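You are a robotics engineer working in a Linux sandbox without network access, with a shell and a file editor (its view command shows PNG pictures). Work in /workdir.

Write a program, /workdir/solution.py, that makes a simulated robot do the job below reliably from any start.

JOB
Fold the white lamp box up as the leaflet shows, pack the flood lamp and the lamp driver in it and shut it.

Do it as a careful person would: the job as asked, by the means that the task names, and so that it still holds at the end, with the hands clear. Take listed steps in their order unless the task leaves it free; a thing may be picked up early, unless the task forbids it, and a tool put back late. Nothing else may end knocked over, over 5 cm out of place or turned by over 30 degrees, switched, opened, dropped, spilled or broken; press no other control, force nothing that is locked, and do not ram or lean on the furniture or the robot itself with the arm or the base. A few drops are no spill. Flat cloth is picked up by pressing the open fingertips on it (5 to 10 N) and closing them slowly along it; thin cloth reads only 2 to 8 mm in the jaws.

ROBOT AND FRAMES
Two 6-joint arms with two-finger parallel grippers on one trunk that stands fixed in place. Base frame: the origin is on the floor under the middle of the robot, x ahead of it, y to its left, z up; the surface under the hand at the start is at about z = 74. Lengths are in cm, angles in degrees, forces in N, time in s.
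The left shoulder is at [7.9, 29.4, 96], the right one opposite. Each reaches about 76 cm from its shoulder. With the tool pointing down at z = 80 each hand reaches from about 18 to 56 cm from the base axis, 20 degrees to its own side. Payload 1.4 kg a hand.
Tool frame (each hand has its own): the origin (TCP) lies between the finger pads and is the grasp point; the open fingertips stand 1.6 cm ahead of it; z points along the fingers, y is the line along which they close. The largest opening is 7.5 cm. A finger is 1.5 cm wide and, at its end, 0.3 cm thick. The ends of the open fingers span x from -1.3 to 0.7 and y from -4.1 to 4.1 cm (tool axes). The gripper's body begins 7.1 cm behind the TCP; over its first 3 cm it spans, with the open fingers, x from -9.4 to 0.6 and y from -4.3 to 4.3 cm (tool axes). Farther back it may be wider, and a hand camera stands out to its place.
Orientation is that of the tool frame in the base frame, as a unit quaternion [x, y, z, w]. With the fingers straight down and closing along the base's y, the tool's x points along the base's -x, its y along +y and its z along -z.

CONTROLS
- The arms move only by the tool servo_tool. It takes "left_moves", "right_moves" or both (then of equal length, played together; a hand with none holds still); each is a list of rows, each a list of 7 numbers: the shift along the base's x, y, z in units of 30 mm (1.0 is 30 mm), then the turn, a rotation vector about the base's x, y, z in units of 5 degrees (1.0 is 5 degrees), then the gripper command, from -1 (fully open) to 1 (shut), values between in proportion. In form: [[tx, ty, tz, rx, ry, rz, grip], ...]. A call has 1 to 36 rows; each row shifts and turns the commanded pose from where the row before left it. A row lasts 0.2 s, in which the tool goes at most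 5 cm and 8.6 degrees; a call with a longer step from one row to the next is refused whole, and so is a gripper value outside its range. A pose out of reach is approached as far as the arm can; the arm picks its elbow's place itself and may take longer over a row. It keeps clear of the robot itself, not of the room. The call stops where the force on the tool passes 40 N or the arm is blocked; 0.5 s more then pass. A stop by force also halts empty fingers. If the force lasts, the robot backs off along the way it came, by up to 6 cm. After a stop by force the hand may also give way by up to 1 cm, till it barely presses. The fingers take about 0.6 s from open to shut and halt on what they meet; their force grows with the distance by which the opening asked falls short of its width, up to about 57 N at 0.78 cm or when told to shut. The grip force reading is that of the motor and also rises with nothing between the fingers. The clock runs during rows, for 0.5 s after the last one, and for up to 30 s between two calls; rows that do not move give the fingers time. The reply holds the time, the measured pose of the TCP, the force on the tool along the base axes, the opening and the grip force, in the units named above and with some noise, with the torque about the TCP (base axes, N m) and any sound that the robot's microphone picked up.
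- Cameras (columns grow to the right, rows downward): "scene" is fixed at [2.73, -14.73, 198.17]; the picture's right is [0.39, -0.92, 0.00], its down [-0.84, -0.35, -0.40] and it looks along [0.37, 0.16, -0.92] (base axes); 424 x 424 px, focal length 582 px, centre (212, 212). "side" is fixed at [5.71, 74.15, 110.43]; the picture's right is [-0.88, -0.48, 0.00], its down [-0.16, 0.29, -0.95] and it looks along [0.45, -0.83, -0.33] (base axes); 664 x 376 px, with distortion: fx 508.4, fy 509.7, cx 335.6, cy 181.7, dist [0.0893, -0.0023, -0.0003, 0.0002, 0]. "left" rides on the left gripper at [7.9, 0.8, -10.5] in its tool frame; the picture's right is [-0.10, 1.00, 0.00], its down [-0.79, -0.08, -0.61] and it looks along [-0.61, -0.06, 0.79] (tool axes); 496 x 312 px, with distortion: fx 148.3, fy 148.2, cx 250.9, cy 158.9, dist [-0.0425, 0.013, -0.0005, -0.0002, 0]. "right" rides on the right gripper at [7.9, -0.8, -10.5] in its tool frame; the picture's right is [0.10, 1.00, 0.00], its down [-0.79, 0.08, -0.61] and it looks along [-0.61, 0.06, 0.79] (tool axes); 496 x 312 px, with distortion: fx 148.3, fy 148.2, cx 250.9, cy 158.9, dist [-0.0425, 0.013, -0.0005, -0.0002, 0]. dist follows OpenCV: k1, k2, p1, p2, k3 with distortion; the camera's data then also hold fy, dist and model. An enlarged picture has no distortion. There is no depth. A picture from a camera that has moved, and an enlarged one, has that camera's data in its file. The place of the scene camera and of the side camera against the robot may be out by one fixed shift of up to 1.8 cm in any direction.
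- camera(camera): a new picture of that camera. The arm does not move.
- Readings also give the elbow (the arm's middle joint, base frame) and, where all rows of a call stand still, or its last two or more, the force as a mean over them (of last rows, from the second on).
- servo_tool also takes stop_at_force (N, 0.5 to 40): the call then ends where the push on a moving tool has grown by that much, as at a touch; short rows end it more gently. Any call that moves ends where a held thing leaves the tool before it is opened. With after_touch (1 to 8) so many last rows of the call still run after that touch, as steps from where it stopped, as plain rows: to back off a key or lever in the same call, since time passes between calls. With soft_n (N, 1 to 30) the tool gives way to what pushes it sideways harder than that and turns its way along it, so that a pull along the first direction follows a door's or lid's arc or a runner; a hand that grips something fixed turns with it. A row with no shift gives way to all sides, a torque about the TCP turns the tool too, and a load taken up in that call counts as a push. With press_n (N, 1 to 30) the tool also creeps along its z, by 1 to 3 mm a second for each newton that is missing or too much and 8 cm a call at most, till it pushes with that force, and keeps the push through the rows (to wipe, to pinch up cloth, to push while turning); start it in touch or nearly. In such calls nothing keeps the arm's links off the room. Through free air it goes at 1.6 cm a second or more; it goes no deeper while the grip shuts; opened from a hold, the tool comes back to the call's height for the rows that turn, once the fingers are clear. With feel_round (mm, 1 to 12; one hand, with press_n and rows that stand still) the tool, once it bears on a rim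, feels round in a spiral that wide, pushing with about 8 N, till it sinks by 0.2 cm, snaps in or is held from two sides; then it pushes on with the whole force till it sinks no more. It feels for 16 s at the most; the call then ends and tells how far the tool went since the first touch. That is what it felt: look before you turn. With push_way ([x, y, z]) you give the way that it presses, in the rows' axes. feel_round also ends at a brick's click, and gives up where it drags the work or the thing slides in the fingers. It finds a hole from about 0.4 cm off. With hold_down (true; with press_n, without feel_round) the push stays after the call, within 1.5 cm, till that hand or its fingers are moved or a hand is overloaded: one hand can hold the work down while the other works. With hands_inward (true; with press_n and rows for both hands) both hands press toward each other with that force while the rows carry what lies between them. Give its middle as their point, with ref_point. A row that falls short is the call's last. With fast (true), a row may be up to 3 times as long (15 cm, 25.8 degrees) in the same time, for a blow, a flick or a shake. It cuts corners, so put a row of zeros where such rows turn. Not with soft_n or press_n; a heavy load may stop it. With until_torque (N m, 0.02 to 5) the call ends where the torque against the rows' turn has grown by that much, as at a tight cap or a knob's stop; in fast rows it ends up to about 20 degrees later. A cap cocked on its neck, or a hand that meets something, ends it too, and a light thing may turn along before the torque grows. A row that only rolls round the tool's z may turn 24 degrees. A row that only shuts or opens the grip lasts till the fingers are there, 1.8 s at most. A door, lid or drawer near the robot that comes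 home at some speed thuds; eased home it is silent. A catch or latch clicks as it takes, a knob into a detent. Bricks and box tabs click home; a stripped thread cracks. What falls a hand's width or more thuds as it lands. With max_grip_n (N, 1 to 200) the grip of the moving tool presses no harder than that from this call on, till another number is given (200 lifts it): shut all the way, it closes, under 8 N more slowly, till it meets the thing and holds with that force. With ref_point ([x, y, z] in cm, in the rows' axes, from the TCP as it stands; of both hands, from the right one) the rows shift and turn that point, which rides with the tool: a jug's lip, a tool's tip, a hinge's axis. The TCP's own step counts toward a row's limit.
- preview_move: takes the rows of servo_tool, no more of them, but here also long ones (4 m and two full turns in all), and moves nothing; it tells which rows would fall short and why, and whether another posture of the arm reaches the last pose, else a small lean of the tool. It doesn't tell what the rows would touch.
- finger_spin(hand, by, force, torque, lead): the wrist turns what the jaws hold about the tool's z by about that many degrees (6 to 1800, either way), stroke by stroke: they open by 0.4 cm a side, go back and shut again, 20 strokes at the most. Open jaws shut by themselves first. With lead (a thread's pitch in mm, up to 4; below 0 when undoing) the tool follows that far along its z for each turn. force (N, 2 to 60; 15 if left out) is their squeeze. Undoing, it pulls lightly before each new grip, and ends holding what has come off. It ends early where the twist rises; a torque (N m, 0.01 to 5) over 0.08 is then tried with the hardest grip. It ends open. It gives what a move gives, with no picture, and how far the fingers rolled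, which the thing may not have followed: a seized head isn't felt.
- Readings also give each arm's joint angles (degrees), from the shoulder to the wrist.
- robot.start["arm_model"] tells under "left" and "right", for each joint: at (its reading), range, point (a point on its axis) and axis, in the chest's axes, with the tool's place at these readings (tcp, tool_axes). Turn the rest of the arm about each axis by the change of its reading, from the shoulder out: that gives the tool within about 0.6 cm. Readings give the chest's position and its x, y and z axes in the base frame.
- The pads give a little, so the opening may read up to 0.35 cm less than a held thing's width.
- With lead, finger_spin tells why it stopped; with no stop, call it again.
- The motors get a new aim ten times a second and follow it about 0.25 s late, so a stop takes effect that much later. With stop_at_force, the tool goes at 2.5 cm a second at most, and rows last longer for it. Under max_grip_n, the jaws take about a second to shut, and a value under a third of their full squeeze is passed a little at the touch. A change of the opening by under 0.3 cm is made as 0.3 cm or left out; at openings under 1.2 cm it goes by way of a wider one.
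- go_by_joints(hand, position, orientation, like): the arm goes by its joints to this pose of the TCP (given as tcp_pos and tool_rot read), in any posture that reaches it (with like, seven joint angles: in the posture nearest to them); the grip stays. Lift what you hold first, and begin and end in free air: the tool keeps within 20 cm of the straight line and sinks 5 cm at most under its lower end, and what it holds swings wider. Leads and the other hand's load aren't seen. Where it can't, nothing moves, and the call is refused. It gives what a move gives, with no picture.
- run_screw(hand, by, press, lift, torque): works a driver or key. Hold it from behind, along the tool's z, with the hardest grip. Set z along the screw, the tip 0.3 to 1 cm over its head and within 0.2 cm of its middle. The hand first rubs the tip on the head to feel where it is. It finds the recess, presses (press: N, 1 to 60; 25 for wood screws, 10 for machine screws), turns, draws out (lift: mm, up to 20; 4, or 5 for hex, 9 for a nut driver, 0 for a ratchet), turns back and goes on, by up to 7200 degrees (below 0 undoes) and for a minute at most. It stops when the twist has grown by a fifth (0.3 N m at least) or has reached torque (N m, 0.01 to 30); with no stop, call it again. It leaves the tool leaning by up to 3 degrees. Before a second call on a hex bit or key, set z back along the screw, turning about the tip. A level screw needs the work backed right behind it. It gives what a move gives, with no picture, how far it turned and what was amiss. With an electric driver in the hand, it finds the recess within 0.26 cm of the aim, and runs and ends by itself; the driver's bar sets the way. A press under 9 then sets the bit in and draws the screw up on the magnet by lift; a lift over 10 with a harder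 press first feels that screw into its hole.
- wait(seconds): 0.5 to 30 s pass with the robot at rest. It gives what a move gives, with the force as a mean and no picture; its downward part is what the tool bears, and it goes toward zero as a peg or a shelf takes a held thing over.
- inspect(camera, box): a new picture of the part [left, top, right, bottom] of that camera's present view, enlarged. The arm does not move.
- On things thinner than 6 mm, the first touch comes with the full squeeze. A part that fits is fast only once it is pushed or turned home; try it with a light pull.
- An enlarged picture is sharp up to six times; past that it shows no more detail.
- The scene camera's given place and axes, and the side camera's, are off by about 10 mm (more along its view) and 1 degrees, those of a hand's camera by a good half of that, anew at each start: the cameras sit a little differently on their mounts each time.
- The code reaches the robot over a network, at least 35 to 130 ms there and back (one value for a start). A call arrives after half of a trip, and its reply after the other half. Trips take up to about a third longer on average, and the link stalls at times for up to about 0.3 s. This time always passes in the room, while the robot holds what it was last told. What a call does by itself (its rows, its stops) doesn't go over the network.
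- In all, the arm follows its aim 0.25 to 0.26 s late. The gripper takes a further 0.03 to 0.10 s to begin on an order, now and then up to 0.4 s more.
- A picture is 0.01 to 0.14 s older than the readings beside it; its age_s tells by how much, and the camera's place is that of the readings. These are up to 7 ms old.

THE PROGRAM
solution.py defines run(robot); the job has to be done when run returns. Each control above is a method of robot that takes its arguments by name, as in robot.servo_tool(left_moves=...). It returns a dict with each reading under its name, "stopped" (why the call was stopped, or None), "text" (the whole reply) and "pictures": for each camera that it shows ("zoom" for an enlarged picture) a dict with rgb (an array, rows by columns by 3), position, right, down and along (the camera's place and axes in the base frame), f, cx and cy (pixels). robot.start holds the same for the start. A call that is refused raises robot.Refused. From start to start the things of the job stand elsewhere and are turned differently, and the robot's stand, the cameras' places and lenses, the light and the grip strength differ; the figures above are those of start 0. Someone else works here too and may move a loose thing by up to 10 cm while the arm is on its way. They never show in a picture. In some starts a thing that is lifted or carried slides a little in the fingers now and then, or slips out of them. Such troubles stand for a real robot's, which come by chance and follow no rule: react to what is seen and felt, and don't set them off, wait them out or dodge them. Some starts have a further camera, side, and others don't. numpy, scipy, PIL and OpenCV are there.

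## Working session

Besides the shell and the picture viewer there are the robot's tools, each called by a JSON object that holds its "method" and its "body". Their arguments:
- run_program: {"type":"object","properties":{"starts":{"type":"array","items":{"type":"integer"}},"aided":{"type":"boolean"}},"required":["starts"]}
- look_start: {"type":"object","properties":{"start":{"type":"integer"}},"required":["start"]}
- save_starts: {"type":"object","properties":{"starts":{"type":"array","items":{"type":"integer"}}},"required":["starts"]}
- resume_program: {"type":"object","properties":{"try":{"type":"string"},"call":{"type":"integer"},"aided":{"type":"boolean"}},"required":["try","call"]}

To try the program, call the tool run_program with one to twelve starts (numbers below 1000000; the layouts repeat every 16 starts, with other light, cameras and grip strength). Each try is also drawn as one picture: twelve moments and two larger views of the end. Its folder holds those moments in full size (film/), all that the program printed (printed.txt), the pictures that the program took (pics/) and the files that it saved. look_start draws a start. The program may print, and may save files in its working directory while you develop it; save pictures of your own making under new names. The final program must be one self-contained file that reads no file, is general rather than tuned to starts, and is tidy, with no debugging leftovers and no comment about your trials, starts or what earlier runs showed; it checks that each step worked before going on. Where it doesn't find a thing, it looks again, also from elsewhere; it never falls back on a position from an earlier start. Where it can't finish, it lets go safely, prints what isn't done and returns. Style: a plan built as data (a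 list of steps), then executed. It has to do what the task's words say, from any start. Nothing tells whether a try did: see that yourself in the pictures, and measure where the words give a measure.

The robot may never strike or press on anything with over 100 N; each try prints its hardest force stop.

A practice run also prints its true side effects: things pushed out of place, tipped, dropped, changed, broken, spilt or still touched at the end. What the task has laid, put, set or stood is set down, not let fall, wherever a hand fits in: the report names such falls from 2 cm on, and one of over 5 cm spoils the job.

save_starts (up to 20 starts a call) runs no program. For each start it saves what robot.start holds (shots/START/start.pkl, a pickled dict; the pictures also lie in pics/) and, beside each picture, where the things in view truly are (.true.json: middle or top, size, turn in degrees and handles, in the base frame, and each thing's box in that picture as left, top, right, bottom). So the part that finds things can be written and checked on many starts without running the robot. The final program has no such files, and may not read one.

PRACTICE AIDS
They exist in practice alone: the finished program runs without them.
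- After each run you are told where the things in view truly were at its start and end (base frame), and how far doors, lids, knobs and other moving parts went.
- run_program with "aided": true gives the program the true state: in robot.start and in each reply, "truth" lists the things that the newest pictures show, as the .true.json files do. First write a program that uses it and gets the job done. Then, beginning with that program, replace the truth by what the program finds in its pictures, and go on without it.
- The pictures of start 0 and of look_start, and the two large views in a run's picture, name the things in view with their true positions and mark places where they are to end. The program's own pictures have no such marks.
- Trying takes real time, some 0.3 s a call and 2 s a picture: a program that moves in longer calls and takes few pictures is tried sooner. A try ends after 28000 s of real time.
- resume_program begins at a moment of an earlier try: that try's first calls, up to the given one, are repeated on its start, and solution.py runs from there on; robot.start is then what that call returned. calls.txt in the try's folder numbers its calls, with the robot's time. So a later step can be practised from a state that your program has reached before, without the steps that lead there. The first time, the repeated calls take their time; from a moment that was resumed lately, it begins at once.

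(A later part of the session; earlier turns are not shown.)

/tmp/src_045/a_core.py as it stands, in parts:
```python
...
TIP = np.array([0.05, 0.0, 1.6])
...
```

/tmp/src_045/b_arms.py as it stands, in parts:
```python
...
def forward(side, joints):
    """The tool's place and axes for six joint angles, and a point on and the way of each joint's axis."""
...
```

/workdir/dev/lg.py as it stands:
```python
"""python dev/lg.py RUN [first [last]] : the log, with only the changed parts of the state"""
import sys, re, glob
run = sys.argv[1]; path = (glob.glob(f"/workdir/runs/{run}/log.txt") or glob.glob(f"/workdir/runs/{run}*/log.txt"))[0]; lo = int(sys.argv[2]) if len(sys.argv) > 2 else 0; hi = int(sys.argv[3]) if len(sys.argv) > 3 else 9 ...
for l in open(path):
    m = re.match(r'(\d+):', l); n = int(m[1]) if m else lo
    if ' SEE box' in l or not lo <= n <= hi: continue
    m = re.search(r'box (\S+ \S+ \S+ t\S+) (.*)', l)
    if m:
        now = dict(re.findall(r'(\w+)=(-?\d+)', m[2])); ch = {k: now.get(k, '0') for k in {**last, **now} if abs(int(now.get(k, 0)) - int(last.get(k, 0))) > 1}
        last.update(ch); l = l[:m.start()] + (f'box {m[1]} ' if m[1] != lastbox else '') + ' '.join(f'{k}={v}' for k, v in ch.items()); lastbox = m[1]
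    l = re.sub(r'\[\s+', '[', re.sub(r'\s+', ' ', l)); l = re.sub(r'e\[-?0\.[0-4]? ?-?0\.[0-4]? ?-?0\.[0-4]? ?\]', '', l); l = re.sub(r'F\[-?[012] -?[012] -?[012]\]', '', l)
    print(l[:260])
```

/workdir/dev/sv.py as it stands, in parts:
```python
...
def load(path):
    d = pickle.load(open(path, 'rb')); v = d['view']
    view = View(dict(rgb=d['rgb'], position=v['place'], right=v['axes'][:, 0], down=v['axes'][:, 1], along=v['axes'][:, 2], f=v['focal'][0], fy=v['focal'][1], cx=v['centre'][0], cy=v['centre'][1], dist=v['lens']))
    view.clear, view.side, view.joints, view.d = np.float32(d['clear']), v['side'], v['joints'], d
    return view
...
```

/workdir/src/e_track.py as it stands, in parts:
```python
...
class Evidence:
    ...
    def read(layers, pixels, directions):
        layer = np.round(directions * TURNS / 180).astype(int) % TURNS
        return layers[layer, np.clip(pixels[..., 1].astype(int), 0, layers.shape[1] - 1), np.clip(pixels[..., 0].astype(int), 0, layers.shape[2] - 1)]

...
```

```bash
cd /workdir; python dev/lg.py 047_start10 150 186 | cut -c1-200; echo; python dev/lg.py 047_start6 135 215 | cut -c1-200
```

```text
150:311s l[-2.2 3.3 1. ] box 41.8 -0.2 1 t0 front=69 back=69 tuck=2 lfe=89 lbe=92 rbe=-11
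151:313s l[-2.4 3.6 -0.1]F[2 -1 11] 
153:313s SAW (40.9,-0.5,0.3) err -0.2 0.1 0.5 0.000/0.87 
154:318s r[7.7 -10.6 1.2]e[-0.8 0.5 -1.7] 
155:326s r[6. -5.2 3. ]e[1.4 0.4 0.3] back=49 rbe=162
156:328s r[3.4 -15.2 5. ]e[0.1 -0.2 -1. ] back=65 rbe=91
158:328s SAW (40.9,-0.5,0.5) err -0.2 0.1 0.6 0.000/0.83 
158:328s DO 12 fold the right front ear in 
159:334s r[-7.7 -11.4 1.9]e[0.4 0.1 -1. ] 
160:340s r[-5.4 -5.4 1.9]e[-1.1 0.5 -1.1] front=64 rfe=172
161:342s r[-3.1 -14.9 4.6]e[0.3 0.1 -1.4] front=69 rfe=97
163:342s SAW (40.9,-0.5,0.2) err -0.2 0.2 0.4 lfe+5 0.000/0.81 
163:342s CP after 12 
163:342s DO 13 set the front wall upright 
164:347s l[-2.9 22. 13.7] 
165:353s l[-1.2 4. 4.5]e[-0.2 0.4 -0.5] r[-3.1 -21.7 12.6]e[-0.1 -0.2 -1.4] 
166:354s l[-0.6 3.9 0.9] 
167:356s l[-0.8 4. -0.1]F[0 -2 12] 
169:356s SAW (40.9,-0.5,0.5) err -0.3 0.1 0.7 0.000/0.86 
170:362s r[-7.9 -6.5 1.2]e[0.2 0.3 -1.2] 
171:364s r[-5.6 -6.8 2.1]e[-0.2 -0. -1.5] front=92
172:367s r[-6.7 -19.9 11.1]e[0.3 0.1 -0.9] front=86
174:367s SAW (40.8,-0.5,0.6) err -0.3 0.1 0.8 0.000/0.84 
174:367s DO 14 set the back wall upright 
175:372s TEXT the right forearm leant on something, up to 9 N 
175:372s r[7.8 -7. 1.1]e[-0.4 -0. -1.1]F[3 0 -2] 
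176:375s r[5.5 -6.8 2.5]e[0.7 0.2 -1. ]F[6 -1 -2] box 41.7 -0.2 1 t0 back=92
177:378s r[3. -21.7 9.4]e[-0. 0.3 -0.6] 
179:378s SAW (40.8,-0.6,0.4) err -0.2 0.1 0.6 0.000/0.87 
179:378s DO 15 lift the end of the right side wall 
180:383s r[-3.2 -22.1 -0.2]e[-0.7 0.5 -1.2]F[-2 0 7] box 41.7 -0.1 1 t0 
181:385s r[-3.2 -22.1 -0.4]e[-0.7 0.5 -0.4]F[-2 0 20] 
182:388s r[-3.1 -20.9 -0.1]e[-0.6 0.7 -0.1]F[-3 -13 8] 
183:391s r[-3.1 -19.3 3.9]e[-0.6 -2.8 -0.9]F[-1 -8 4] box 41.7 0.2 0 t0 back=90 rt=11 ri=27
184:393s r[-2.2 -24.1 3.5]e[0.3 -0.5 -1.5] rt=0 ri=9
186:393s SAW (40.7,-0.2,0.2) err -0.3 0.0 1.4 0.000/0.79 
186:393s DO 15 lift the end of the right side wall 

136:282s SAW (39.4,0.7,-1.4) err -0.3 0.1 0.9 0.000/0.78 
136:282s DO 16 raise the right side wall 
137:286s r[-2.4 -18.9 1.9] box 40.5 0.7 -2 t0 front=92 back=92 tuck=3 lfe=97 lbe=94 rfe=97 rbe=86 ri=34
138:288s r[-2.1 -18.2 2.5]e[-0.1 0.9 0.2]F[1 -1 4] ri=42
139:292s r[-2.4 -14.7 8.7] box 40.3 0.6 -3 t4 back=84 ri=20 ro=46 rt=2
140:294s r[-1.5 -16.9 12.5]e[0.5 0.3 0.3] box 40.3 0.6 -3 t0 
142:294s SAW (39.3,0.8,-2.9) err -0.1 0.3 0.3 0.000/0.85 
142:294s DO 17 crease the top of the right side wall 
143:299s r[-2.3 -15.4 3.6]e[-0.5 0.2 -0.7] ro=41
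144:302s r[-1.5 -6.4 7.6]e[0.2 0.2 0.6]F[-2 0 3] rbe=91 ri=67 ro=90 rt=13
145:304s r[-2.1 -6.2 5.5]e[-0.4 0.4 -0.6]F[2 -2 21] rbe=89 ri=51 rt=76
147:310s r[-1.7 -10.9 8.8] rfe=92 rbe=86 ri=46 ro=50 rt=50
149:310s SAW (39.2,0.7,-2.9) err -0.3 0.1 0.3 lfe-5 0.000/0.88 
149:310s DO 18 roll the right side wall over the ears 
150:316s r[-1.4 -7.5 5. ] rbe=89 ro=86
151:320s r[-1.7 -7.8 2.8] rfe=90 ri=86 ro=90 rt=83
152:322s TEXT stopped in row 3 (right hand): the held thing left the tool; the commanded pose is now the measured one 
153:323s l[-0.6 4.2 -0. ]e[-0.3 0.6 -0.2]F[0 -1 16] ri=107 rt=72
153:323s r[-1.6 -8.3 2.9] 
154:325s r[-1.6 -8.3 3. ] ri=109
155:327s r[-2. -8.5 2.6]F[1 1 12] 
156:328s r[-2.1 -8.5 2.5]e[-0.4 -0.1 -0.5]F[2 1 16] 
157:330s TEXT heard: click 
157:330s r[-2.4 -8.7 2.2]e[-0.7 -0.3 -0.8]F[3 2 18] back=86 ri=92 rt=89
159:334s r[-1.5 -8.5 2.9] front=90 back=88 ri=90
160:337s r[-3.1 -22. 14.1]e[-0.2 -0.5 0.1] 
162:337s SAW (39.2,0.7,-3.0) err -0.2 0.2 0.3 lfe-5 0.000/0.84 
162:337s CP after 19 
162:337s DO 22 lift the end of the left side wall 
163:342s l[-3.7 21.4 13.6]e[-0.5 0.4 -0.4] 
164:346s r[-1.3 -3.9 4.4]e[-0.3 -0.3 -0.6] l[-3.5 21.7 13.8]e[-0.5 0.2 -0.2] 
165:347s r[-0.5 -4. 1.1] 
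166:349s r[-0.7 -4. 0.1]F[0 2 13] 
168:349s SAW (39.2,0.4,-3.9) err -0.3 -0.1 -0.6 lfe-7 0.001/0.76 
169:352s l[-3.2 22.8 0.1]e[-0.7 0.3 -0.9] 
170:354s l[-3.1 22.8 -0.4]e[-0.6 0.3 -0.4]F[0 0 12] 
171:356s l[-3. 21. -0.2]e[-0.5 -0.6 -0.2]F[-2 12 2] box 40.3 0.5 -3 t0 
172:359s l[-2.9 18.2 5.2]e[-0.3 1.7 0.4]F[-2 5 5] lt=5 li=55
173:361s l[-2.6 24.2 4.6]e[-0.1 0.6 -0.4] lt=0 li=24
175:361s SAW (39.0,0.3,-3.4) err -0.4 -0.2 -0.1 lfe-7 0.001/0.70 
175:361s DO 23 raise the left side wall 
176:364s l[-2.5 19.2 2. ]e[-0.5 0.1 -0.3] 
177:366s l[-2.2 18.5 2.5]e[-0.3 -0.6 0.2]F[0 0 3] box 40.3 0.4 -3 t0 li=40
178:370s l[-2.7 15.3 8.4]e[-0.7 0.5 -0.5] box 40.0 0.6 -1 t3 lt=3 li=20 lo=44
179:370s TEXT stopped in row 2 (right hand): the force on the tool passed its limit at 40 N (the readings are from after the stop); the commanded pose is now the measured one 
180:372s r[-0.7 -3.8 0. ]F[-1 1 17] box 39.9 0.5 -1 t0 lt=1 li=14 lo=42
180:372s l[-2.2 15.2 8.6] 
182:372s SAW (38.8,0.1,-1.4) err -0.3 -0.3 -0.1 lfe-10 0.001/0.72 
182:372s DO 24 crease the top of the left side wall 
183:376s l[-1.8 15.6 4.2] li=12 lo=36
184:379s l[-1.8 6.6 7.7]e[-0.1 -0. 0.7] lt=24 li=48 lo=90
185:382s l[-2.4 6.3 5.2]e[-0.7 -0.3 -0.9]F[1 0 22] lfe=92 lbe=91 lt=99 li=38
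187:388s l[-2.2 11.1 8.8]e[-0.5 0.1 -0.2] lfe=89 lt=57 lo=51
189:388s SAW (38.7,0.2,-1.4) err -0.4 -0.2 -0.1 lfe-5 0.001/0.76 
189:388s DO 25 roll the left side wall over the ears 
190:392s l[-1.9 7.9 4.9] lo=81
191:397s l[-2. 8. 2.8] lbe=89 lt=93 li=73 lo=90
192:399s TEXT stopped in row 3 (left hand): the held thing left the tool; the commanded pose is now the measured one 
193:400s r[-0.5 -3.7 -0. ]e[-0.5 -0.3 -0.2]F[-2 -1 19] lt=72 li=107
193:400s l[-1.9 8.5 2.9] 
194:401s l[-1.9 8.4 2.9] 
195:403s l[-2.3 8.6 2.6]e[-0.6 0.3 -0.4]F[2 -2 13] lt=74
196:404s l[-2.3 8.7 2.5]e[-0.6 0.4 -0.5]F[0 -1 16] li=105
197:406s TEXT left hand out of reach, approached as far as the arm can: row 2 (row 2: the arm would meet the robot's body; short by 0.3 cm and 1.0 degrees) | heard: click 
197:406s l[-2.6 8.8 2.1]F[2 -2 18] lt=89 li=91
199:410s l[-0.3 7.7 3.4]e[1.4 -0.7 0.6] lt=91 li=89
200:413s l[-1.7 21.4 14.6]e[1.3 -0.2 0.6] 
202:413s SAW (38.7,0.2,-1.2) err -0.4 -0.2 0.1 0.001/0.74 
202:413s CP after 26 
202:413s DO 27 pack the flood lamp 
203:418s r[-3.6 -21.2 13.4]e[-0.5 -0.3 -0.6] 
205:421s l[-6.8 23.4 15.9] r[-5.9 -24.3 15.6] 
207:421s SAW (38.5,0.6,-0.9) err -0.6 0.2 0.4 0.000/0.75 
208:424s l[2.1 32.4 9.1] r[-6.5 -25. 15.7] 
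211:425s l[1.2 32.4 3.6]e[-0.5 -0.1 -0.4] 
212:426s l[2. 32.5 1. ] 
213:429s l[1.3 32.4 2.3]e[-0.5 -0.1 -0.4] 
214:433s l[-0.8 2.4 8.7]e[-0.5 0.2 -0. ] tuck=0
215:434s l[-0. 2.5 2.9] 
```

```bash
cd /workdir; python dev/lg.py 047_start10 0 152 | cut -c1-220
```

```text
0:0s DO 0 find the flat box 
1:1s l[32.1 17.2 20.1] r[31.7 -17.1 19.9] box 24.9 -7.2 -21 t0 
4:3s l[41.7 33. 14.8] r[41.5 -33.2 14.9]e[-0.5 -0.2 -0.1] 
7:6s l[32.2 6.9 14.3]e[0.2 -0.5 0.3] r[32.2 -24.6 14.1] 
10:8s l[30.2 4.7 12.8] r[30. -21.9 12.8] 
13:11s l[29. 4.3 13.1] r[29. -21.7 13.1] 
15:11s blank (24.5,-7.4,-21.9) true (24.9,-7.2,-21.0) edge 16.0 goal (34.0,4.0,-88.0) 8 {'ld': ('(43.6,-27.2,80.7)', [44.5, -26.8, 74.9]), 'fl': ('(37.5,33.9,84.6)', [37.7, 33.8, 75.2])} 
15:11s DO 1 set the lamp driver aside 
16:14s r[25.2 -11.3 9.1] l[-4.8 32. 16.1] 
19:15s r[24.6 -11.8 3.7]e[-0.9 0. -0.3] 
20:17s r[25.3 -11.5 1. ] 
21:20s r[25.6 -11.4 2.9] 
22:23s r[25. -17.6 2.7] 
23:24s r[25.1 -17.6 2.7] 
24:25s r[25. -17.7 1. ] 
25:27s r[24.6 -17.8 3.7] 
26:28s r[23.9 -18.4 10.7]e[0.8 -0.5 0.7] 
26:28s DO 3 lay the flat box crosswise 
27:32s l[-8.1 15.1 0.9]e[-0.9 0.6 -0.1] r[22.6 -9.8 0.7]e[-0.5 -0.3 -0.3] 
28:34s l[-7.4 15.3 -0.4]e[-0.2 0.5 -0.4]F[1 -1 11] r[22.8 -9.3 -0.5]e[-0.1 0. -0.5]F[0 -2 10] 
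29:36s l[-1.5 11.7 0.5]e[3.2 -3.1 0.5] r[20.4 -7. -0.1]e[-0.9 1.2 -0.1]F[3 -3 5] box 24.6 -6.8 -20 t0 
30:43s l[12.8 22. -0.6]e[-2.7 -1.9 -0.6]F[-1 1 5] r[14.2 -3.6 1.2]e[9.3 1.9 1.2]F[8 -2 -1] box 20.7 -0.5 -19 t0 back=2 lid=4
31:46s l[13.1 23.2 7.7] r[14.4 -4.9 9.5] back=0 lid=0
32:48s l[2.9 21.9 12. ] r[12.5 -2.2 12.2] 
34:48s DO 3 lay the flat box crosswise 
35:51s l[-7.7 14.9 0.8]e[-0.6 0.2 -0.2] r[7. -15.3 1.3] 
36:53s TEXT left hand out of reach, approached as far as the arm can: row 7 (row 7: the arm would meet the robot's body; short by 0.8 cm and 2.0 degrees) 
36:53s l[-6.9 14.8 -0.1]F[0 -1 10] r[7.5 -14.7 -0. ]e[0.5 -0. -0. ]F[1 -1 15] 
37:56s l[-5.1 12.7 -0.2]e[0.2 -0.9 -0.2]F[-1 6 1] r[6.8 -13.3 -0. ]e[1.1 -0.3 -0. ]F[1 -7 7] box 21.4 -0.9 -19 t0 
39:65s l[17.7 17.7 -0.4]e[-3. -1. -0.4]F[5 -1 6] r[4.4 0.6 0.2]e[4.1 1.9 0.2]F[2 4 5] box 30.9 -1.2 -66 t0 
40:67s TEXT left hand out of reach, approached as far as the arm can: row 8 (row 8: joint 4 at its end (1 is at the shoulder); short by 1.4 cm and 0.0 degrees) 
40:67s l[17.7 18.8 6.1] r[3.7 -0.3 7. ]e[0.3 0.2 -1.3] box 30.8 -1.2 -66 t0 
41:70s l[9. 16.8 11.3]e[-0.4 0.3 -0.7] r[18.4 -7.7 10.8]e[0.1 0. -1.2] 
43:70s DO 3 lay the flat box crosswise 
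45:74s l[-13.5 -0.2 1. ]e[-0.5 0.7 0. ] r[22.9 -10.3 -0.2]e[-0.9 -0.3 -1.2]F[0 -1 10] 
46:76s l[-13.2 0.2 -0.4]e[0. 0.5 -0.4]F[1 1 12] r[22.7 -10.3 -0.4]e[-0.9 -0.2 -0.4]F[-2 -1 24] 
47:79s l[-7. 0.6 0.1]e[2. -3.2 0.1] r[22.3 -10.1 -0.2]e[-1.9 -1.6 -0.2]F[0 -10 15] box 31.8 -2.7 -67 t0 
48:82s l[-12.4 8.5 -0.4]e[-0.4 -1.5 -0.4] r[17.8 -8.9 -0.2]e[2.2 -3.4 -0.2]F[3 -11 15] box 32.7 1.0 -71 t0 
49:85s l[-13.9 9.7 7.7] r[19.8 -9.4 6.5]e[0.6 -0. -1.4] 
50:86s l[-10.5 10. 11.9] r[14. -0. 10.9]e[0.6 -0.4 -1.1] 
52:86s DO 3 lay the flat box crosswise 
53:89s l[-13.5 -0.3 0.8]e[-0.5 0.6 -0.2] r[22.9 -10.2 -0.1]e[-0.8 -0.2 -1.1]F[0 0 5] 
54:91s l[-12.9 0.1 -0.5]e[0. 0.3 -0.5]F[1 1 10] r[22.9 -10.2 -0.4]e[-0.8 -0.2 -0.4]F[-2 0 23] 
55:93s l[-7.9 0.2 -0.3]e[1. -2.6 -0.3]F[-1 4 1] r[22.4 -10.1 -0.2]e[-1.9 -1.4 -0.2]F[0 -9 16] box 33.9 -1.3 -73 t0 
56:96s l[-10.9 5.5 -0.4]e[0.4 -2. -0.4]F[1 2 3] r[19.5 -9.6 -0.1]e[2.1 -2.9 -0.1]F[1 -11 14] box 35.5 1.1 -78 t0 
57:99s l[-12.7 6.8 7.8] r[21.4 -10. 6.5]e[0.5 0. -1.4] 
58:100s l[-10. 6.3 12. ] r[15.2 -1.3 10.4]e[0.5 -0.2 -1.6] 
60:100s DO 3 lay the flat box crosswise 
61:103s l[-13.3 -0.5 0.9]e[-0.6 0.5 -0.1] r[22.8 -10.1 -0.1]e[-0.8 -0.1 -1.1]F[0 1 3] 
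62:105s l[-12.8 0.1 -0.5]e[0.1 0.1 -0.5]F[1 0 12] r[22.9 -10.1 -0.4]e[-0.7 -0.1 -0.4]F[-2 1 26] 
63:108s l[-8.4 -0.1 -0.3]e[0.4 -2.3 -0.3]F[0 2 3] r[22.3 -10. -0.2]e[-2. -1. -0.2]F[-3 -10 17] box 36.1 -0.9 -79 t0 
64:110s l[-10.8 1.2 -0.3]e[0.4 -3.1 -0.3] r[19.8 -10. -0.2]e[2.1 -2.8 -0.2]F[-1 -10 13] box 36.5 0.9 -80 t0 
65:112s l[-12.3 2. 7.9] r[21.5 -10.4 6.6]e[0.2 0.2 -1.3] 
66:114s l[-10.8 2.7 12. ] r[14.6 -2.1 11. ]e[0.6 -0.1 -1. ] 
68:114s CP after 3 
68:114s DO 4 lift the end of the lid 
69:117s l[1.4 -0.1 7.1] r[29.4 -0.2 7.7]e[-0.1 -0.4 -1.3] 
70:118s l[1.2 -0.5 1. ]e[-0.5 0.2 0. ] 
71:120s l[0.8 -0.5 -0.5]e[-0.6 0.6 -0.7]F[1 -2 14] 
73:120s SAW (35.7,0.4,-81.3) err -0.1 -0.1 -0.1 0.001/0.93 
74:122s r[28.4 -0.4 -0.2]e[-0.4 -0.2 -1.2]F[-1 0 4] 
75:124s r[28.2 -0.4 -0.4]F[0 -1 19] 
76:127s r[26.5 -0.2 -0.2]e[-0.3 0.7 -0.2]F[0 -12 6] 
77:130s r[24.9 -0.2 4. ]e[0.1 -2.4 -0.5]F[0 -7 5] tuck=47
78:132s r[29.9 0.1 3.4]e[0.1 -0.6 -1.6] box 36.5 1.0 -80 t0 tuck=20
80:132s SAW (35.6,0.5,-81.0) err -0.3 -0.2 0.1 0.001/0.83 
80:132s DO 5 raise the back wall 
81:134s r[24.9 -0.1 1.4]e[-0.1 -0.2 -0.9]F[1 -4 5] 
82:141s r[24. 0.3 1.8]e[0.2 0.7 -0.5]F[0 -3 5] tuck=36
83:148s r[17.4 1.1 15.4]e[1.3 -0.6 -1. ] box 36.5 0.9 -80 t0 back=45 lid=4 tuck=19
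84:150s r[19. 0.5 18.8]e[0.5 -0.1 -0.8] lid=0 tuck=3
86:150s SAW (35.7,0.4,-80.6) err -0.1 -0.2 0.5 0.001/0.86 
86:150s DO 6 raise the front wall 
87:153s l[-8.2 0.5 8.8] 
88:157s r[1.6 0.2 4.4]e[-0.3 -0.2 -1.6] l[-15.2 2.6 9.1] 
89:158s r[1.4 0.2 0.2]e[-0.3 0.1 -0.8]F[1 -1 5] 
90:160s r[1.5 0.1 -0.3]e[-0.3 -0.1 -0.5]F[0 -1 20] 
92:160s SAW (35.7,0.5,-80.8) err -0.1 -0.0 0.4 0.001/0.86 
93:162s l[-12.8 2.7 1. ] 
94:164s l[-12.8 2.7 -0.5]e[0.2 0.3 -0.5]F[1 0 11] 
95:168s l[-10.9 3.1 -0. ]e[0.7 -0.5 -0. ]F[-4 13 1] 
96:170s l[-5.6 2.9 4.7]e[0.5 -0.7 -0.2] front=7
97:172s l[-14.2 2.3 4.8]e[-0.3 0.6 -0.2] 
100:177s r[20.7 0.5 21.7]e[0.6 -0.4 -1.3] 
101:179s l[-23.3 0.5 16.2]e[0.5 -0.4 0.2] r[23.4 -7.5 14.8]e[0.1 0.3 -1.2] 
103:179s SAW (35.6,0.5,-80.8) err -0.3 -0.0 0.4 0.045/0.31! 0.000/0.89 
103:179s DO 6 raise the front wall 
104:190s r[1.7 0.7 4.4]e[0.2 -0.1 -1.6] l[-14.8 2.9 9.1] back=42
105:192s r[1.6 0.3 0.1]e[-0.2 -0.2 -0.9]F[0 -2 3] 
106:194s r[1.7 0.1 -0.3]e[-0.3 -0.3 -0.5]F[-1 -1 19] 
108:194s SAW (35.7,0.6,-80.8) err -0.2 0.0 0.4 0.001/0.86 
109:196s l[-12.5 2.5 1.1] 
110:198s l[-12.6 2.6 -0.4]F[1 -1 10] 
111:201s l[-11. 3. 0.1]e[0.6 -0.5 0.1]F[-4 13 3] front=10
112:204s l[-5.7 2.8 4.7]e[0.4 -0.6 -0.3] front=40
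113:206s l[-14.2 2.6 4.8]e[0. 0.6 -0.2] 
115:206s SAW (35.4,0.8,-80.6) err -0.4 0.2 0.6 0.002/0.74 
115:206s DO 7 fold the front and back walls up 
116:211s l[-3.7 -0.3 0.9]e[-0.6 1.8 -1.7]F[-2 6 3] front=129
117:213s l[-3.6 -0.4 0.4]e[-0.7 2. -1.8]F[-1 8 14] box 36.5 0.8 -80 t0 front=141 lfe=-4 rfe=-4
118:216s r[20.5 0.5 21.5]e[0.5 -0.1 -1.5] front=145 lfe=-7 rfe=-7
119:219s r[12.7 -0.2 1.5]e[-0.3 0.3 -1.5] 
120:222s r[3.5 -0.5 1.3]e[-0.3 -1.4 -1.7]F[-2 -8 7] back=141 lbe=-2 rbe=-2
121:226s l[-21.6 0.7 10.1]e[0.8 -0.3 0.1] box 36.5 1.3 -80 t0 front=86 lfe=-1 rfe=-1 lbe=-6 rbe=-6
122:227s r[3.1 -0.5 0.8]e[-0.3 -1.6 -1.4]F[2 -4 17] back=147 lbe=-11 rbe=-11
124:243s r[21.7 0.2 10.7]e[0.2 0.4 -1.3] box 36.3 2.9 -81 t0 back=91 front=78
126:243s SAW (35.4,2.7,-81.0) err -0.3 0.1 1.1 front+18 lfe-11 0.000/0.84 
126:243s DO 8 set the box square before the robot 
127:252s r[-5. -3.2 6.3]e[-0.4 -0.2 -1.7] l[-21.5 0.3 16.1] 
128:255s r[-5.5 -2.7 2.6]e[0.1 0.4 -1.4]F[-1 0 5] box 36.3 3.1 -80 t0 back=88 front=90
129:261s r[5.7 -0.7 7.9]e[0.3 0.1 -1.1] box 41.7 -0.3 1 t0 back=85 front=86
130:263s r[18.3 -4.4 11.4]e[-0.4 -0.2 -1.6] 
132:263s SAW (40.8,-0.5,0.1) err -0.3 0.3 0.3 0.000/0.81 
132:263s CP after 8 
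132:263s DO 9 fold the left back ear in 
133:268s r[-3.3 -3.2 3.4]e[-0.4 -0.1 -1.6] l[-2.6 21.3 14. ] 
134:270s r[-2.4 -3.4 0.4]e[-0.2 0. -0.6]F[-3 -1 7] front=83
135:272s r[-2.7 -3.5 -0.1]e[-0.5 -0.1 -0.3]F[-4 -3 27] 
137:272s SAW (40.9,-0.4,-0.2) err -0.2 0.3 0.0 0.000/0.81 
138:276s l[7.5 11.1 3. ]F[3 0 0] 
139:284s l[5.5 5.6 3.2]e[0.8 0. 0.5] back=69 lbe=163
140:286s l[2.9 15.2 6.3] box 41.8 -0.3 1 t0 lbe=92
142:286s SAW (40.8,-0.5,-0.2) err -0.3 0.3 0.0 0.000/0.86 
142:286s DO 10 fold the left front ear in 
143:292s l[-6.9 11.4 3.1] box 41.8 -0.2 1 t0 
144:298s l[-5.3 5.4 3.1]e[-1.1 -0.4 0.2] front=62 lfe=159
145:300s l[-2.3 14.9 6.2] front=69 lfe=89
147:300s SAW (40.9,-0.4,-0.4) err -0.3 0.2 -0.3 0.000/0.84 
147:300s DO 11 fold the right back ear in 
148:306s r[-3.1 -21.6 12.4]e[-0.2 -0. -1.6] 
149:310s l[-3.2 3.4 4.6] r[-3.2 -21.5 12.6]e[-0.2 0. -1.4] 
150:311s l[-2.2 3.3 1. ] 
151:313s l[-2.4 3.6 -0.1]F[2 -1 11] 
```

```bash
cd /workdir; cat dev/tools.py; sed -n 36,44p runs/047_start10/calls.txt | cut -c1-400
```

```text
import os, pickle, re, time
np.set_printoptions(precision=1, suppress=True, linewidth=220)
START = int(re.findall(r'start(\d+)', os.getcwd())[-1]) if 'start' in os.getcwd() else 0
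def short(n): return ''.join(w[0] for w in n.split()) if ' ' in n else n
TRUE = {'front wall': 'front', 'back wall': 'back', 'lid': 'lid', 'tuck flap': 'tuck'}
for _n in NAME.values(): TRUE.update({f'{_n} {a}': f'{_n} {b}' for a, b in (('front ear',) * 2, ('back ear',) * 2, ('lid wing', 'wing'), ('outer wall', 'outer'), ('wall top', 'top'), ('inner wall', 'inner'))})
class Spy:
    """passes calls on, keeps the truth and a log"""
    def __init__(s, robot):
        s.r, s.start, s.Refused, s.T, s.log, s.n = robot, robot.start, robot.Refused, {}, open('log.txt', 'w'), 0; s.note(robot.start); s.clock = 0
    def note(s, r):
        t = r.get('truth') or []
        for x in (t['things'] if isinstance(t, dict) else t): s.T[x['name']] = x
        s.clock = r.get('clock', getattr(s, 'clock', 0))
    def __getattr__(s, name):
        def call(**k):
            r = getattr(s.r, name)(**k); s.note(r); s.n += 1
            odd = [l for l in r['text'].split('\n') if l and not l.startswith(('left_', 'right_', 'chest', 'clock', 'stops so far', 'truth')) and 'joints allow' not in l]
            if name in ('servo_tool', 'wait') and (odd or r['stopped']): s.say('  TEXT', (' | '.join(odd) or r['stopped'])[:230])
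            return r
        return call
    def say(s, *a): print(f'{s.n}:{s.clock:.0f}s', *a, file=s.log, flush=True)
    def box(s):
        b = s.T.get('white lamp box'); return b and Frame(*b['centre'][:2], wrap(b['yaw'] + 90))
    def angles(s): return {v: s.T['white lamp box ' + k]['now'] for k, v in TRUE.items() if 'white lamp box ' + k in s.T}
    def state(s):
        b = s.box(); return '' if not b else f"box {b.x:.1f} {b.y:.1f} {b.yaw:.0f} t{s.T['white lamp box']['tilt']} " + ' '.join(f'{short(k)}={v:.0f}' for k, v in s.angles().items() if abs(v) > .9)
def tab(robot, name='right'):
    a = robot.angles(); o, t, i = (a[f'{name} {k}'] for k in ('outer', 'top', 'inner')); d = lambda a: vec(cos(a), sin(a))
    p = vec(8.584, .1) + 6.183 * d(o) + .492 * d(o + t) + 6.237 * d(o + t + i); robot.say(f'   tab {p[0]:.2f} {p[1]:.2f}', o, t, i)
def fr(f): return 'None' if f is None else f'({f.x:.1f},{f.y:.1f},{f.yaw:.1f})'
def watch(job):
    """log every move"""
    move = job.arms.move
    def logged(ways, **k):
        ok = move(ways, **k); F = job.box or BASE
        with open('joints.pkl', 'ab') as f:
            for s in ways: a = job.arms[s]; pickle.dump((job.robot.n, s, a.wanted, a.lead, a.joints, a.aim.push, a.force, ok, a.gap), f)
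        job.robot.say(' ', *[f"{NAME[s][0]}{F.from_base(job.arms[s].pose().tip)}e{job.arms[s].pose().tip - job.arms[s].aim.tip}F{job.arms[s].force.round().astype(int)}" for s in ways], job.robot.state()); return ok
    job.arms.move = logged
def keep(view, tag, job):
    d = {k: v for k, v in vars(view).items() if k in ('place', 'axes', 'focal', 'centre', 'lens', 'side', 'joints')}
    pickle.dump(dict(view=d, rgb=view.rgb.astype(np.uint8), clear=view.clear.astype(np.uint8), truth=dict(job.robot.T), box=job.box and (job.box.x, job.box.y, job.box.yaw), angles=dict(getattr(job, 'angles', {})), step=getattr(job.robot, 'step', 0) if 'step' in vars(job.robot) else -1, arms={s: (a.joints, a.errors, a.gap) for s, a in job.arms.items()}, gauge=(job.gauge.x, job.gauge.y, job.gauge.yaw) if hasattr(job, 'gauge') else None), open(f'v_{job.robot.n:03d}_{tag}.pkl', 'wb'))
def prepare(robot):
    robot = Spy(robot); job = Job(robot); watch(job); job.survey(); say = robot.say
    say('blank', fr(job.box), 'true', fr(robot.box()), 'edge', job.table.edge, len(job.eyes.sightings), {short(n): (fr(i.frame), robot.T.get(n, {}).get('centre')) for n, i in job.items.items()})
    goal = job.blank_goal(); say('goal', fr(goal)); job.park(goal); say('parked', [robot.T.get(n, {}).get('centre') for n in SIZE])
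    job.place_blank(goal); say('blank', fr(job.box), 'true', fr(robot.box()), len(job.eyes.sightings)); checkpoint(job, 'placed'); return robot, job

class _P(pickle.Pickler):
    def persistent_id(s, o):
        if isinstance(o, Spy): return 'robot'
        if isinstance(o, type) and globals().get(o.__name__) is o and o.__module__ == __name__: return o.__name__
        if isinstance(o, View) or type(o).__name__ == 'function' and o.__name__ == 'logged': return 'none'
def checkpoint(job, tag=''):
    with open(f'cp_{job.robot.n}.pkl', 'wb') as f:
        reading, job.arms.reading = job.arms.reading, None; _P(f).dump((job, job.robot.n, job.robot.T)); job.arms.reading = reading
    job.robot.say('CP', tag, job.robot.state())
def restore(robot, path):
    robot = Spy(robot)
    class U(pickle.Unpickler):
        def persistent_load(s, k): return robot if k == 'robot' else None if k == 'none' else globals()[k]
    job, robot.n, T = U(open('/workdir/runs/' + path + '.pkl', 'rb')).load(); robot.T = {**T, **robot.T}; vars(job.arms).pop('move', None); watch(job); return robot, job
PICS = False
def true_see(job, *a, **k):
    """stands in for the tracker"""
    r = job.robot
    job.box, job.angles = r.box() or job.box, {**getattr(job, 'angles', {}), **r.angles()}
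    if PICS:
        for side in NAME: keep(job.eyes.look(side), NAME[side], job)
    r.say('SEE', r.state())
Job.true_see = true_see
def snap(job, tag='', cam='scene', size=130):
    v = View(job.robot.start['pictures'][cam] if cam in job.robot.start['pictures'] else job.robot.camera(camera=cam)['pictures'][cam]); c = v.project(job.box.to_base([0, 0, 4])); h, w = v.light.shape
    x, y = int(np.clip(c[0] - size, 0, w - 2 * size)), int(np.clip(c[1] - size * .75, 0, h - size * 1.5))
    n = job.robot.n; im = job.robot.r.inspect(camera=cam, box=[x, y, x + 2 * size, y + int(size * 1.5)])['pictures']['zoom']['rgb']; job.robot.n += 1
    cv2.imwrite(f's_{n:03d}_{tag}.png', np.asarray(im)[..., ::-1])
class slow:
    """with slow(job): every pose is a call of its own"""
    def __init__(s, job, cam=None, size=130): s.job, s.cam, s.size = job, cam, size
    def __enter__(s):
        s.move = move = s.job.arms.move
        def each(ways, **k):
            for n in range(max(map(len, ways.values()))):
                ok = move({side: [w[min(n, len(w) - 1)]] for side, w in ways.items()}, **k)
                if s.cam: snap(s.job, '', s.cam, s.size)
            return ok
        s.job.arms.move = each
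    def __exit__(s, *a): s.job.arms.move = s.move
36 53.0 s servo_tool
37 55.8 s servo_tool
38 63.9 s servo_tool
39 64.8 s servo_tool
40 66.9 s servo_tool
41 70.3 s servo_tool
42 70.4 s camera
43 70.5 s camera
44 71.9 s go_by_joints
```

```bash
cd /workdir; grep -h "out of reach" runs/04[4-7]*/log.txt | sed 's/.*TEXT//' | sed -E 's/[0-9]+\.[0-9]+/N/g' | cut -c1-210 | sort | uniq -c | sort -rn | head -40; grep -l "out of reach" runs/0*/log.txt | wc -l; grep -h "out of reach" runs/0*/log.txt | grep -E "rows |, [0-9]+ \(" | head -5 | cut -c1-250
```

```text
      4  left hand out of reach, approached as far as the arm can: row 7 (row 7: the arm would meet the robot's body; short by N cm and N degrees)
      3  left hand out of reach, approached as far as the arm can: row 2 (row 2: the arm would meet the robot's body; short by N cm and N degrees) | heard: click
      2  right hand out of reach, approached as far as the arm can: row 9 (row 9: the arm would meet the robot's body; short by N cm and N degrees)
      2  right hand out of reach, approached as far as the arm can: row 2 (row 2: the arm would meet the robot's body; short by N cm and N degrees)
      2  left hand out of reach, approached as far as the arm can: row 6 (row 6: the arm would meet the robot's body; short by N cm and N degrees)
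      1 15:12s FAILED 1 get the lamp driver out of the way the lamp driver is out of reach box N -N 43 t0 
      1  right hand out of reach, approached as far as the arm can: row 3 (row 3: the arm would meet the robot's body; short by N cm and N degrees)
      1  right hand out of reach, approached as far as the arm can: row 3 (row 3: the arm would meet the other arm; short by N cm and N degrees)
      1  right hand out of reach, approached as far as the arm can: row 2 (row 2: the arm would meet the robot's body; short by N cm and N degrees) | heard: click
      1  right hand out of reach, approached as far as the arm can: row 1 (row 1: the arm would meet the robot's body; short by N cm and N degrees) | heard: click
      1  right hand out of reach, approached as far as the arm can: row 1 (row 1: the arm would meet the robot's body; short by N cm and N degrees)
      1  left hand out of reach, approached as far as the arm can: row 8 (row 8: joint 4 at its end (1 is at the shoulder); short by N cm and N degrees)
      1  left hand out of reach, approached as far as the arm can: row 2 (row 2: the arm would meet the robot's body; short by N cm and N degrees)
      1  left hand out of reach, approached as far as the arm can: row 12 (row 12: the arm would meet the robot's body; short by N cm and N degrees)
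      1  left hand out of reach, approached as far as the arm can: row 1 (row 1: the arm would meet the robot's body; short by N cm and N degrees)
23
```

```bash
cd /workdir; cat > /tmp/s2.py <<'E'
import pickle,glob,sys,numpy as np
np.set_printoptions(precision=1,suppress=True,linewidth=200)
exec(open('src/a_core.py').read()); exec(open('src/b_arms.py').read())
def rows(run):
    out=[]
    with open(f'runs/{run}/joints.pkl','rb') as f:
        try:
            while 1: out.append(pickle.load(f))
        except EOFError: pass
    return out
for run in sorted(glob.glob('runs/047*')):
    R=rows(run[5:]); 
    for side in (1,-1):
        E=[]
        for n,s,wanted,lead,joints,push,force,ok,gap in R:
            if s!=side or push.any(): continue
            p,a=forward(s,wanted)[:2]; q,b=forward(s,joints)[:2]
            tp=p+a@TIP; tq=q+b@TIP
            if tp[2]>82: E.append((n,*(tq-tp)))
        E=np.array(E); 
        chunks=np.array_split(E,5)
        print(run[5:],side,*[np.median(c[:,1:],axis=0) for c in chunks])
E
python /tmp/s2.py
```

```text
047_start0 1 [-0.1  0.  -0.2] [ 0.2  0.  -0.1] [-0.3  0.2 -0.4] [ 0.1 -0.  -0.1] [-0.1  0.1 -0. ]
047_start0 -1 [-0.1 -0.1 -0.1] [-0.2 -0.  -0.1] [-0.1 -0.1 -0.1] [-0.4 -0.3 -0.3] [-0.5 -0.5 -0.5]
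047_start10 1 [-0.  0. -0.] [-0.  -0.1 -0. ] [ 0.1  0.2 -0.1] [ 0.3 -0.1 -0.1] [ 0.2  0.  -0.2]
047_start10 -1 [-0.1 -0.1 -0.1] [ 0.4 -0.1 -1.4] [-0.2 -0.  -1.6] [-0.2  0.1 -1.5] [-0.2  0.2 -1.2]
047_start11 1 [-0.2  0.1 -0.1] [ 0.1  0.1 -0. ] [-0.1  0.  -0.2] [-0.1 -0.1 -0.2] [-0.1  0.  -0.2]
047_start11 -1 [ 0.  -0.1 -0.2] [-0.1 -0.1 -0.1] [-0.3 -0.2 -0.3] [-0.3 -0.4 -0.5] [-0.3 -0.5 -0.4]
047_start12 1 [-0.2  0.1 -0.1] [ 0.1  0.1 -0.1] [-0.1 -0.2 -0.1] [-1.3  0.1  0.2] [-0.3  0.1  0.1]
047_start12 -1 [-0.2  0.  -0.2] [-0.  -0.  -0.1] [ 0.4 -0.   0.3] [ 3.3 -4.6  8.3] [ 2.6 -5.1  7.9]
047_start13 1 [-0.1  0.1 -0.2] [-0.1 -0.2 -0.2] [-0.1  0.  -0. ] [-0.1  0.1 -0.3] [ 0.2  0.  -0.1]
047_start13 -1 [0.1 0.  0.1] [-0.2 -0.3 -0.7] [-0.1 -0.1 -0.2] [-0.5 -0.2 -0.6] [-0.5 -0.2 -0.7]
047_start15 1 [ 0.  -0.  -0.1] [-0.   0.   0.1] [-0.3  0.  -0.1] [-0.1  0.1 -0.1] [-0.   0.1 -0.1]
047_start15 -1 [-0.2 -0.  -0.1] [-0.1 -0.1 -0.1] [-0.4 -0.3 -0.3] [-0.3 -0.3 -0.4] [-0.5 -0.2 -0.3]
047_start3 1 [-0.2  0.  -0.1] [ 0.2  0.1 -0. ] [0.1 0.  0.1] [ 0.2  0.  -0. ] [-0.  0. -0.]
047_start3 -1 [-0.1 -0.1 -0.2] [-0.   0.  -0.1] [ 0.  -0.1 -0.1] [ 0.  -0.1  0. ] [-0. -0.  0.]
047_start5 1 [-0.  -0.1 -0.2] [-0.1 -0.1  0. ] [ 0.   0.  -0.2] [-0.  -0.1  0.1] [-0.   0.1 -0.1]
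047_start5 -1 [-0.1 -0.2 -0.1] [-0.8  2.1  0.7] [-0.2 -0.1  0. ] [-0.2 -0.   0.1] [-1.1  2.1  0.7]
047_start6 1 [ 0.1  0.1 -0.1] [-0.1  0.2 -0.2] [-0.1  0.1 -0. ] [-0.2  0.1 -0.2] [-0.   0.  -0.1]
047_start6 -1 [-0.3 -0.  -0.1] [-0.1  0.1 -0. ] [-0.4 -0.3 -0.4] [-0.4 -0.3 -0.7] [-0.4 -0.3 -0.7]
047_start8 1 [-0.2  0.1  0. ] [-0.3  0.   0.1] [-0.4 -0.1 -0.1] [-0.4 -0.  -0.1] [-0.5 -0.1 -0.1]
047_start8 -1 [-0.2 -0.  -0. ] [ 0.  -0.  -0.1] [-0.   0.  -0.1] [-0.2 -0.  -0.1] [-0.1 -0.  -0.2]
047_start9 1 [-0.2  0.  -0.1] [ 0.1 -0.1 -0. ] [-0.1  0.1 -0.1] [-0.1 -0.1  0.1] [-0.1  0.  -0.1]
047_start9 -1 [-0.2  0.  -0.2] [-0.1 -0.  -0.1] [-0.2 -0.1 -0.2] [-0.5 -0.2 -0.6] [-0.5 -0.4 -0.6]
```

```bash
cd /workdir; python dev/lg.py 047_start12 0 120 | cut -c1-220
```

```text
0:0s DO 0 find the flat box 
1:1s l[32.1 17. 20. ] r[31.9 -16.9 20.1] box 27.2 -3.7 -45 t0 
4:4s l[41.5 33.2 14.9]e[-0.5 0.2 -0.1] r[41.6 -33.1 14.9] 
7:6s l[32.9 8.5 14. ] r[33. -23.3 14.1] 
10:8s l[31.2 5.9 12.8] r[30.9 -20.6 12.8] 
13:10s l[29.9 5.6 13.1] r[29.6 -20.3 12.9] 
15:10s blank (26.6,-3.7,-45.0) true (27.2,-3.7,-45.0) edge 14.0 goal (34.0,4.0,-88.0) 8 {} 
15:10s DO 1 set the lamp driver aside 
16:13s l[-15.7 23.6 15.8] r[18.2 -10.5 16. ] 
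17:14s l[-10.4 18.4 20.2] r[13.1 -5.4 20.3] 
20:16s l[-15.8 23.4 16.1] r[18.2 -10.5 16. ] 
21:17s l[-15.2 36.8 15.1] r[31.8 -10.1 14.9] 
24:19s l[-15.4 23.5 16. ] r[18.5 -10.2 16.2]e[0.5 0.1 0.2] 
25:20s l[-22.3 25.7 15. ] r[20.6 -16.8 15.1] 
28:21s r[26.2 -30.6 8.7] l[-15.9 23.3 16. ] 
31:22s r[25.4 -30.4 4. ] 
32:24s r[25.8 -30.4 0.7] 
33:27s r[25.6 -30.3 2.6] 
34:30s r[31.4 -11.2 2.5]F[-3 1 0] 
35:30s r[31.4 -11.3 2.6] 
36:32s r[31.9 -10.9 0.6]e[0.5 0.1 -0.2] 
37:34s r[31.2 -11.5 4. ]F[3 -1 -1] 
38:35s r[30.2 -12.7 10.5]e[-0. -0. 0.5] 
38:35s DO 2 set the flood lamp aside 
39:37s l[-25.2 15.7 8.9] r[18.2 -10.6 16.4] 
42:38s l[-25.5 15.4 4.1] 
43:39s l[-25. 15.7 0.8] 
44:42s l[-25. 15.7 2.6] 
45:45s l[-15.4 36.4 2.5]e[0.5 -0. -0.2] 
46:46s l[-15.8 36. 2.9] 
47:47s l[-15.5 36.2 0.6] 
48:50s l[-16.2 35.4 3.9] 
49:50s l[-17. 34.6 10.7]e[0.1 -0.2 0.7] 
49:50s DO 3 lay the flat box crosswise 
50:54s l[-13.4 -0.5 1. ]e[-0.9 0.2 0. ] r[22.5 -9.9 1. ]e[-0.7 -0.2 0. ] 
51:56s TEXT left hand out of reach, approached as far as the arm can: row 6 (row 6: the arm would meet the robot's body; short by 0.6 cm and 2.0 degrees) 
51:56s l[-12.7 -0.4 0.1]F[-2 0 7] r[22.8 -9.3 -0.1]F[1 0 9] 
52:59s l[-5.4 -0.5 0.8]e[3.5 -4.1 0.8] r[19.6 -8.1 -0.2]e[-1.7 1.2 -0.2]F[0 -2 4] box 26.8 -2.3 -45 t0 
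53:64s l[-5.7 15.8 -0.2]e[0.2 -3.2 -0.2] r[10. -7.5 -0. ]e[1.5 1.9 -0. ] box 24.7 7.0 -44 t0 
54:66s l[-6.5 16.5 9. ]e[-0.4 -0.6 1.1] r[11.2 -8.5 8.3] 
56:69s l[-5. 17. 12.2] r[13.8 -0.9 12.4]e[0.6 -0. 0.4] 
58:69s DO 3 lay the flat box crosswise 
59:72s TEXT left hand out of reach, approached as far as the arm can: row 6 (row 6: the arm would meet the robot's body; short by 1.6 cm and 3.0 degrees) 
59:72s l[-11.6 0.8 7.4] r[22.9 -9.3 7.3]e[0. 0. 6.3] 
60:75s TEXT left hand out of reach, approached as far as the arm can: row 12 (row 12: the arm would meet the robot's body; short by 0.4 cm and 0.0 degrees) 
60:75s l[-11.7 0.5 3.3] r[23.2 -9.2 7.1]e[0.3 -0.1 7.1] 
61:76s TEXT left hand out of reach, approached as far as the arm can: row 1 (row 1: the arm would meet the robot's body; short by 1.0 cm and 3.0 degrees) 
61:76s l[-11.8 0.5 3.3] r[23.3 -9.2 7.1]e[0.2 -2.2 7.1] 
62:81s l[-3.7 9.3 -0.1]e[-5.4 1.6 -0.1]F[2 2 6] r[24.3 -14.6 7.9]e[4.5 -2.5 7.9] box 27.4 7.0 -49 t0 
63:84s l[-11.1 9.8 7.9]e[-4.8 3.3 0.4] r[31.5 -16.8 24.9]e[3.4 -4.4 8.5] box 26.5 7.9 -47 t0 
64:86s l[-1.6 10.3 12.2]e[-4.8 3.5 0.2] r[27.8 -9.1 19.9]e[2.7 -5. 7.9] 
66:86s DO 3 lay the flat box crosswise 
68:90s l[-13. -0.4 1.2]e[-0.5 -0.1 0.2] r[28. -11.1 9.3]e[2.1 -5. 8.3] 
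69:92s TEXT left hand out of reach, approached as far as the arm can: row 7 (row 7: the arm would meet the robot's body; short by 0.7 cm and 2.0 degrees) 
69:92s l[-12.3 0.3 -0.3]F[1 0 10] r[28.1 -10.8 6.9]e[2.4 -4.7 6.9] 
70:95s l[-6.4 0.5 0.2]e[3.3 -2.9 0.2] r[24. -8.8 7.4]e[0.9 -2.4 7.4]F[-3 -1 1] box 27.5 7.0 -48 t0 
71:100s l[2. 8.4 -0.2]e[-0. -2.6 -0.2]F[1 1 3] r[24.5 -15.1 8. ]e[4.7 -2.5 8. ] box 28.2 6.8 -50 t0 
72:103s l[-0.1 9.1 8.1]e[-1. 0. 0.9] r[31.5 -17. 24.9]e[3.4 -4.5 8.4] 
73:105s l[2.4 8.6 12.8]e[-1.2 -0.1 0.8] r[27.5 -9.3 19.9]e[2.8 -4.7 7.9] 
75:105s DO 3 lay the flat box crosswise 
77:109s l[-13.2 -0.2 1.1]e[-0.5 0.3 0.1] r[28. -10.8 9.2]e[2.2 -4.8 8.2] 
78:111s TEXT left hand out of reach, approached as far as the arm can: row 7 (row 7: the arm would meet the robot's body; short by 0.7 cm and 2.0 degrees) 
78:111s l[-12.3 0.4 -0.3]F[0 0 11] r[28. -10.4 6.9]e[2.5 -4.6 6.9] 
79:114s l[-6.6 0.4 0.2]e[2.9 -2.9 0.2] r[24.1 -8.4 7.5]e[1.1 -2.3 7.5] box 28.3 6.7 -50 t0 
80:118s l[-0.3 8. -0.2]e[0.2 -2.6 -0.2]F[2 1 4] r[23.2 -14.9 7.8]e[4.4 -2.7 7.8] box 28.8 6.6 -51 t0 
81:121s l[-2.4 8.6 8.3]e[-1. 0.1 1. ] r[30.3 -16.4 24.8]e[3.6 -4.5 8.4] box 28.7 6.6 -51 t0 
82:123s l[-0.2 8. 13. ]e[-1.3 0. 1. ] r[26.3 -8.8 20.3]e[2.9 -5. 8.3] 
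84:123s DO 3 lay the flat box crosswise 
86:127s l[-13.1 -0.4 1.2]e[-0.6 0.1 0.2] r[28.2 -10.7 9.3]e[2.2 -5. 8.3] 
87:129s l[-12.3 0.6 -0.4]e[0.7 0. -0.4]F[0 0 11] r[28.1 -10.4 6.9]e[2.5 -4.7 6.9] 
88:132s l[-9.1 0.4 -0.3]e[1.4 -1. -0.3]F[-3 3 2] r[24.2 -8.4 7.6]e[1.1 -2.4 7.6] box 30.5 4.5 -52 t0 
89:136s l[-2.1 7.9 -0.4]e[-0.4 -1.6 -0.4]F[0 2 4] r[22.9 -14.4 7.9]e[4.6 -2.5 7.9] box 35.3 0.6 -63 t0 
90:139s l[-3.7 9.3 7.3] r[30.1 -15.9 24.9]e[3.5 -4.5 8.5] 
91:141s l[-0.2 8.7 12.2] r[25.9 -8.6 20.1]e[2.8 -5. 8.1] 
93:141s DO 3 lay the flat box crosswise 
94:144s l[-13.3 -0.3 0.9]e[-0.5 0.4 -0.1] r[28.3 -9.5 9.5]e[2.2 -4.9 8.5] 
95:146s l[-12.9 0.2 -0.6]e[0.1 0.2 -0.6]F[0 0 10] r[28.2 -9.2 7. ]e[2.4 -4.7 7. ] 
96:148s l[-6.7 0.2 -0.1]e[2. -3.5 -0.1] r[24.2 -7.2 7.6]e[1.7 -2. 7.6] box 36.6 -1.4 -65 t0 
97:152s l[-11.5 4.8 -0.5]e[0.3 -1.8 -0.5]F[2 2 3] r[17.5 -11.9 8.2]e[5. -2.5 8.2] box 36.6 -1.1 -65 t0 
98:156s l[-13. 5.9 7. ] r[24.9 -11.7 25.3]e[3.6 -4.5 8.5] 
99:157s l[-10.1 5.8 12.2] r[18.7 -6.2 19.8]e[2.4 -5. 7.8] 
101:157s DO 3 lay the flat box crosswise 
102:160s l[-13.3 -0.5 1. ]e[-0.7 0.3 -0. ] r[28.3 -9.4 9.2]e[2.2 -4.9 8.2] 
103:162s l[-12.8 0. -0.5]e[-0. 0.1 -0.5]F[0 0 10] r[28.3 -9. 7.1]e[2.5 -4.7 7.1] 
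104:165s l[-7.9 -0.1 -0.3]e[1.1 -2.6 -0.3]F[-3 0 1] r[24.3 -7.1 7.7]e[1.7 -2.1 7.7] box 37.8 -3.4 -66 t0 
105:169s l[-12.2 3.6 -0.3]e[0.6 -3.3 -0.3] r[15.7 -11.8 8.1]e[4.9 -2.5 8.1] box 38.2 -3.9 -67 t0 
106:172s l[-13.6 4.6 7.3] r[22.9 -11.4 25.1]e[3.5 -4.4 8.5] 
107:174s l[-12.2 4.8 12.2] r[16.8 -6. 19.7]e[2.4 -5. 7.7] 
109:174s FAILED 3 lay the flat box crosswise could not lay the flat box crosswise 
109:174s CP failed 
```

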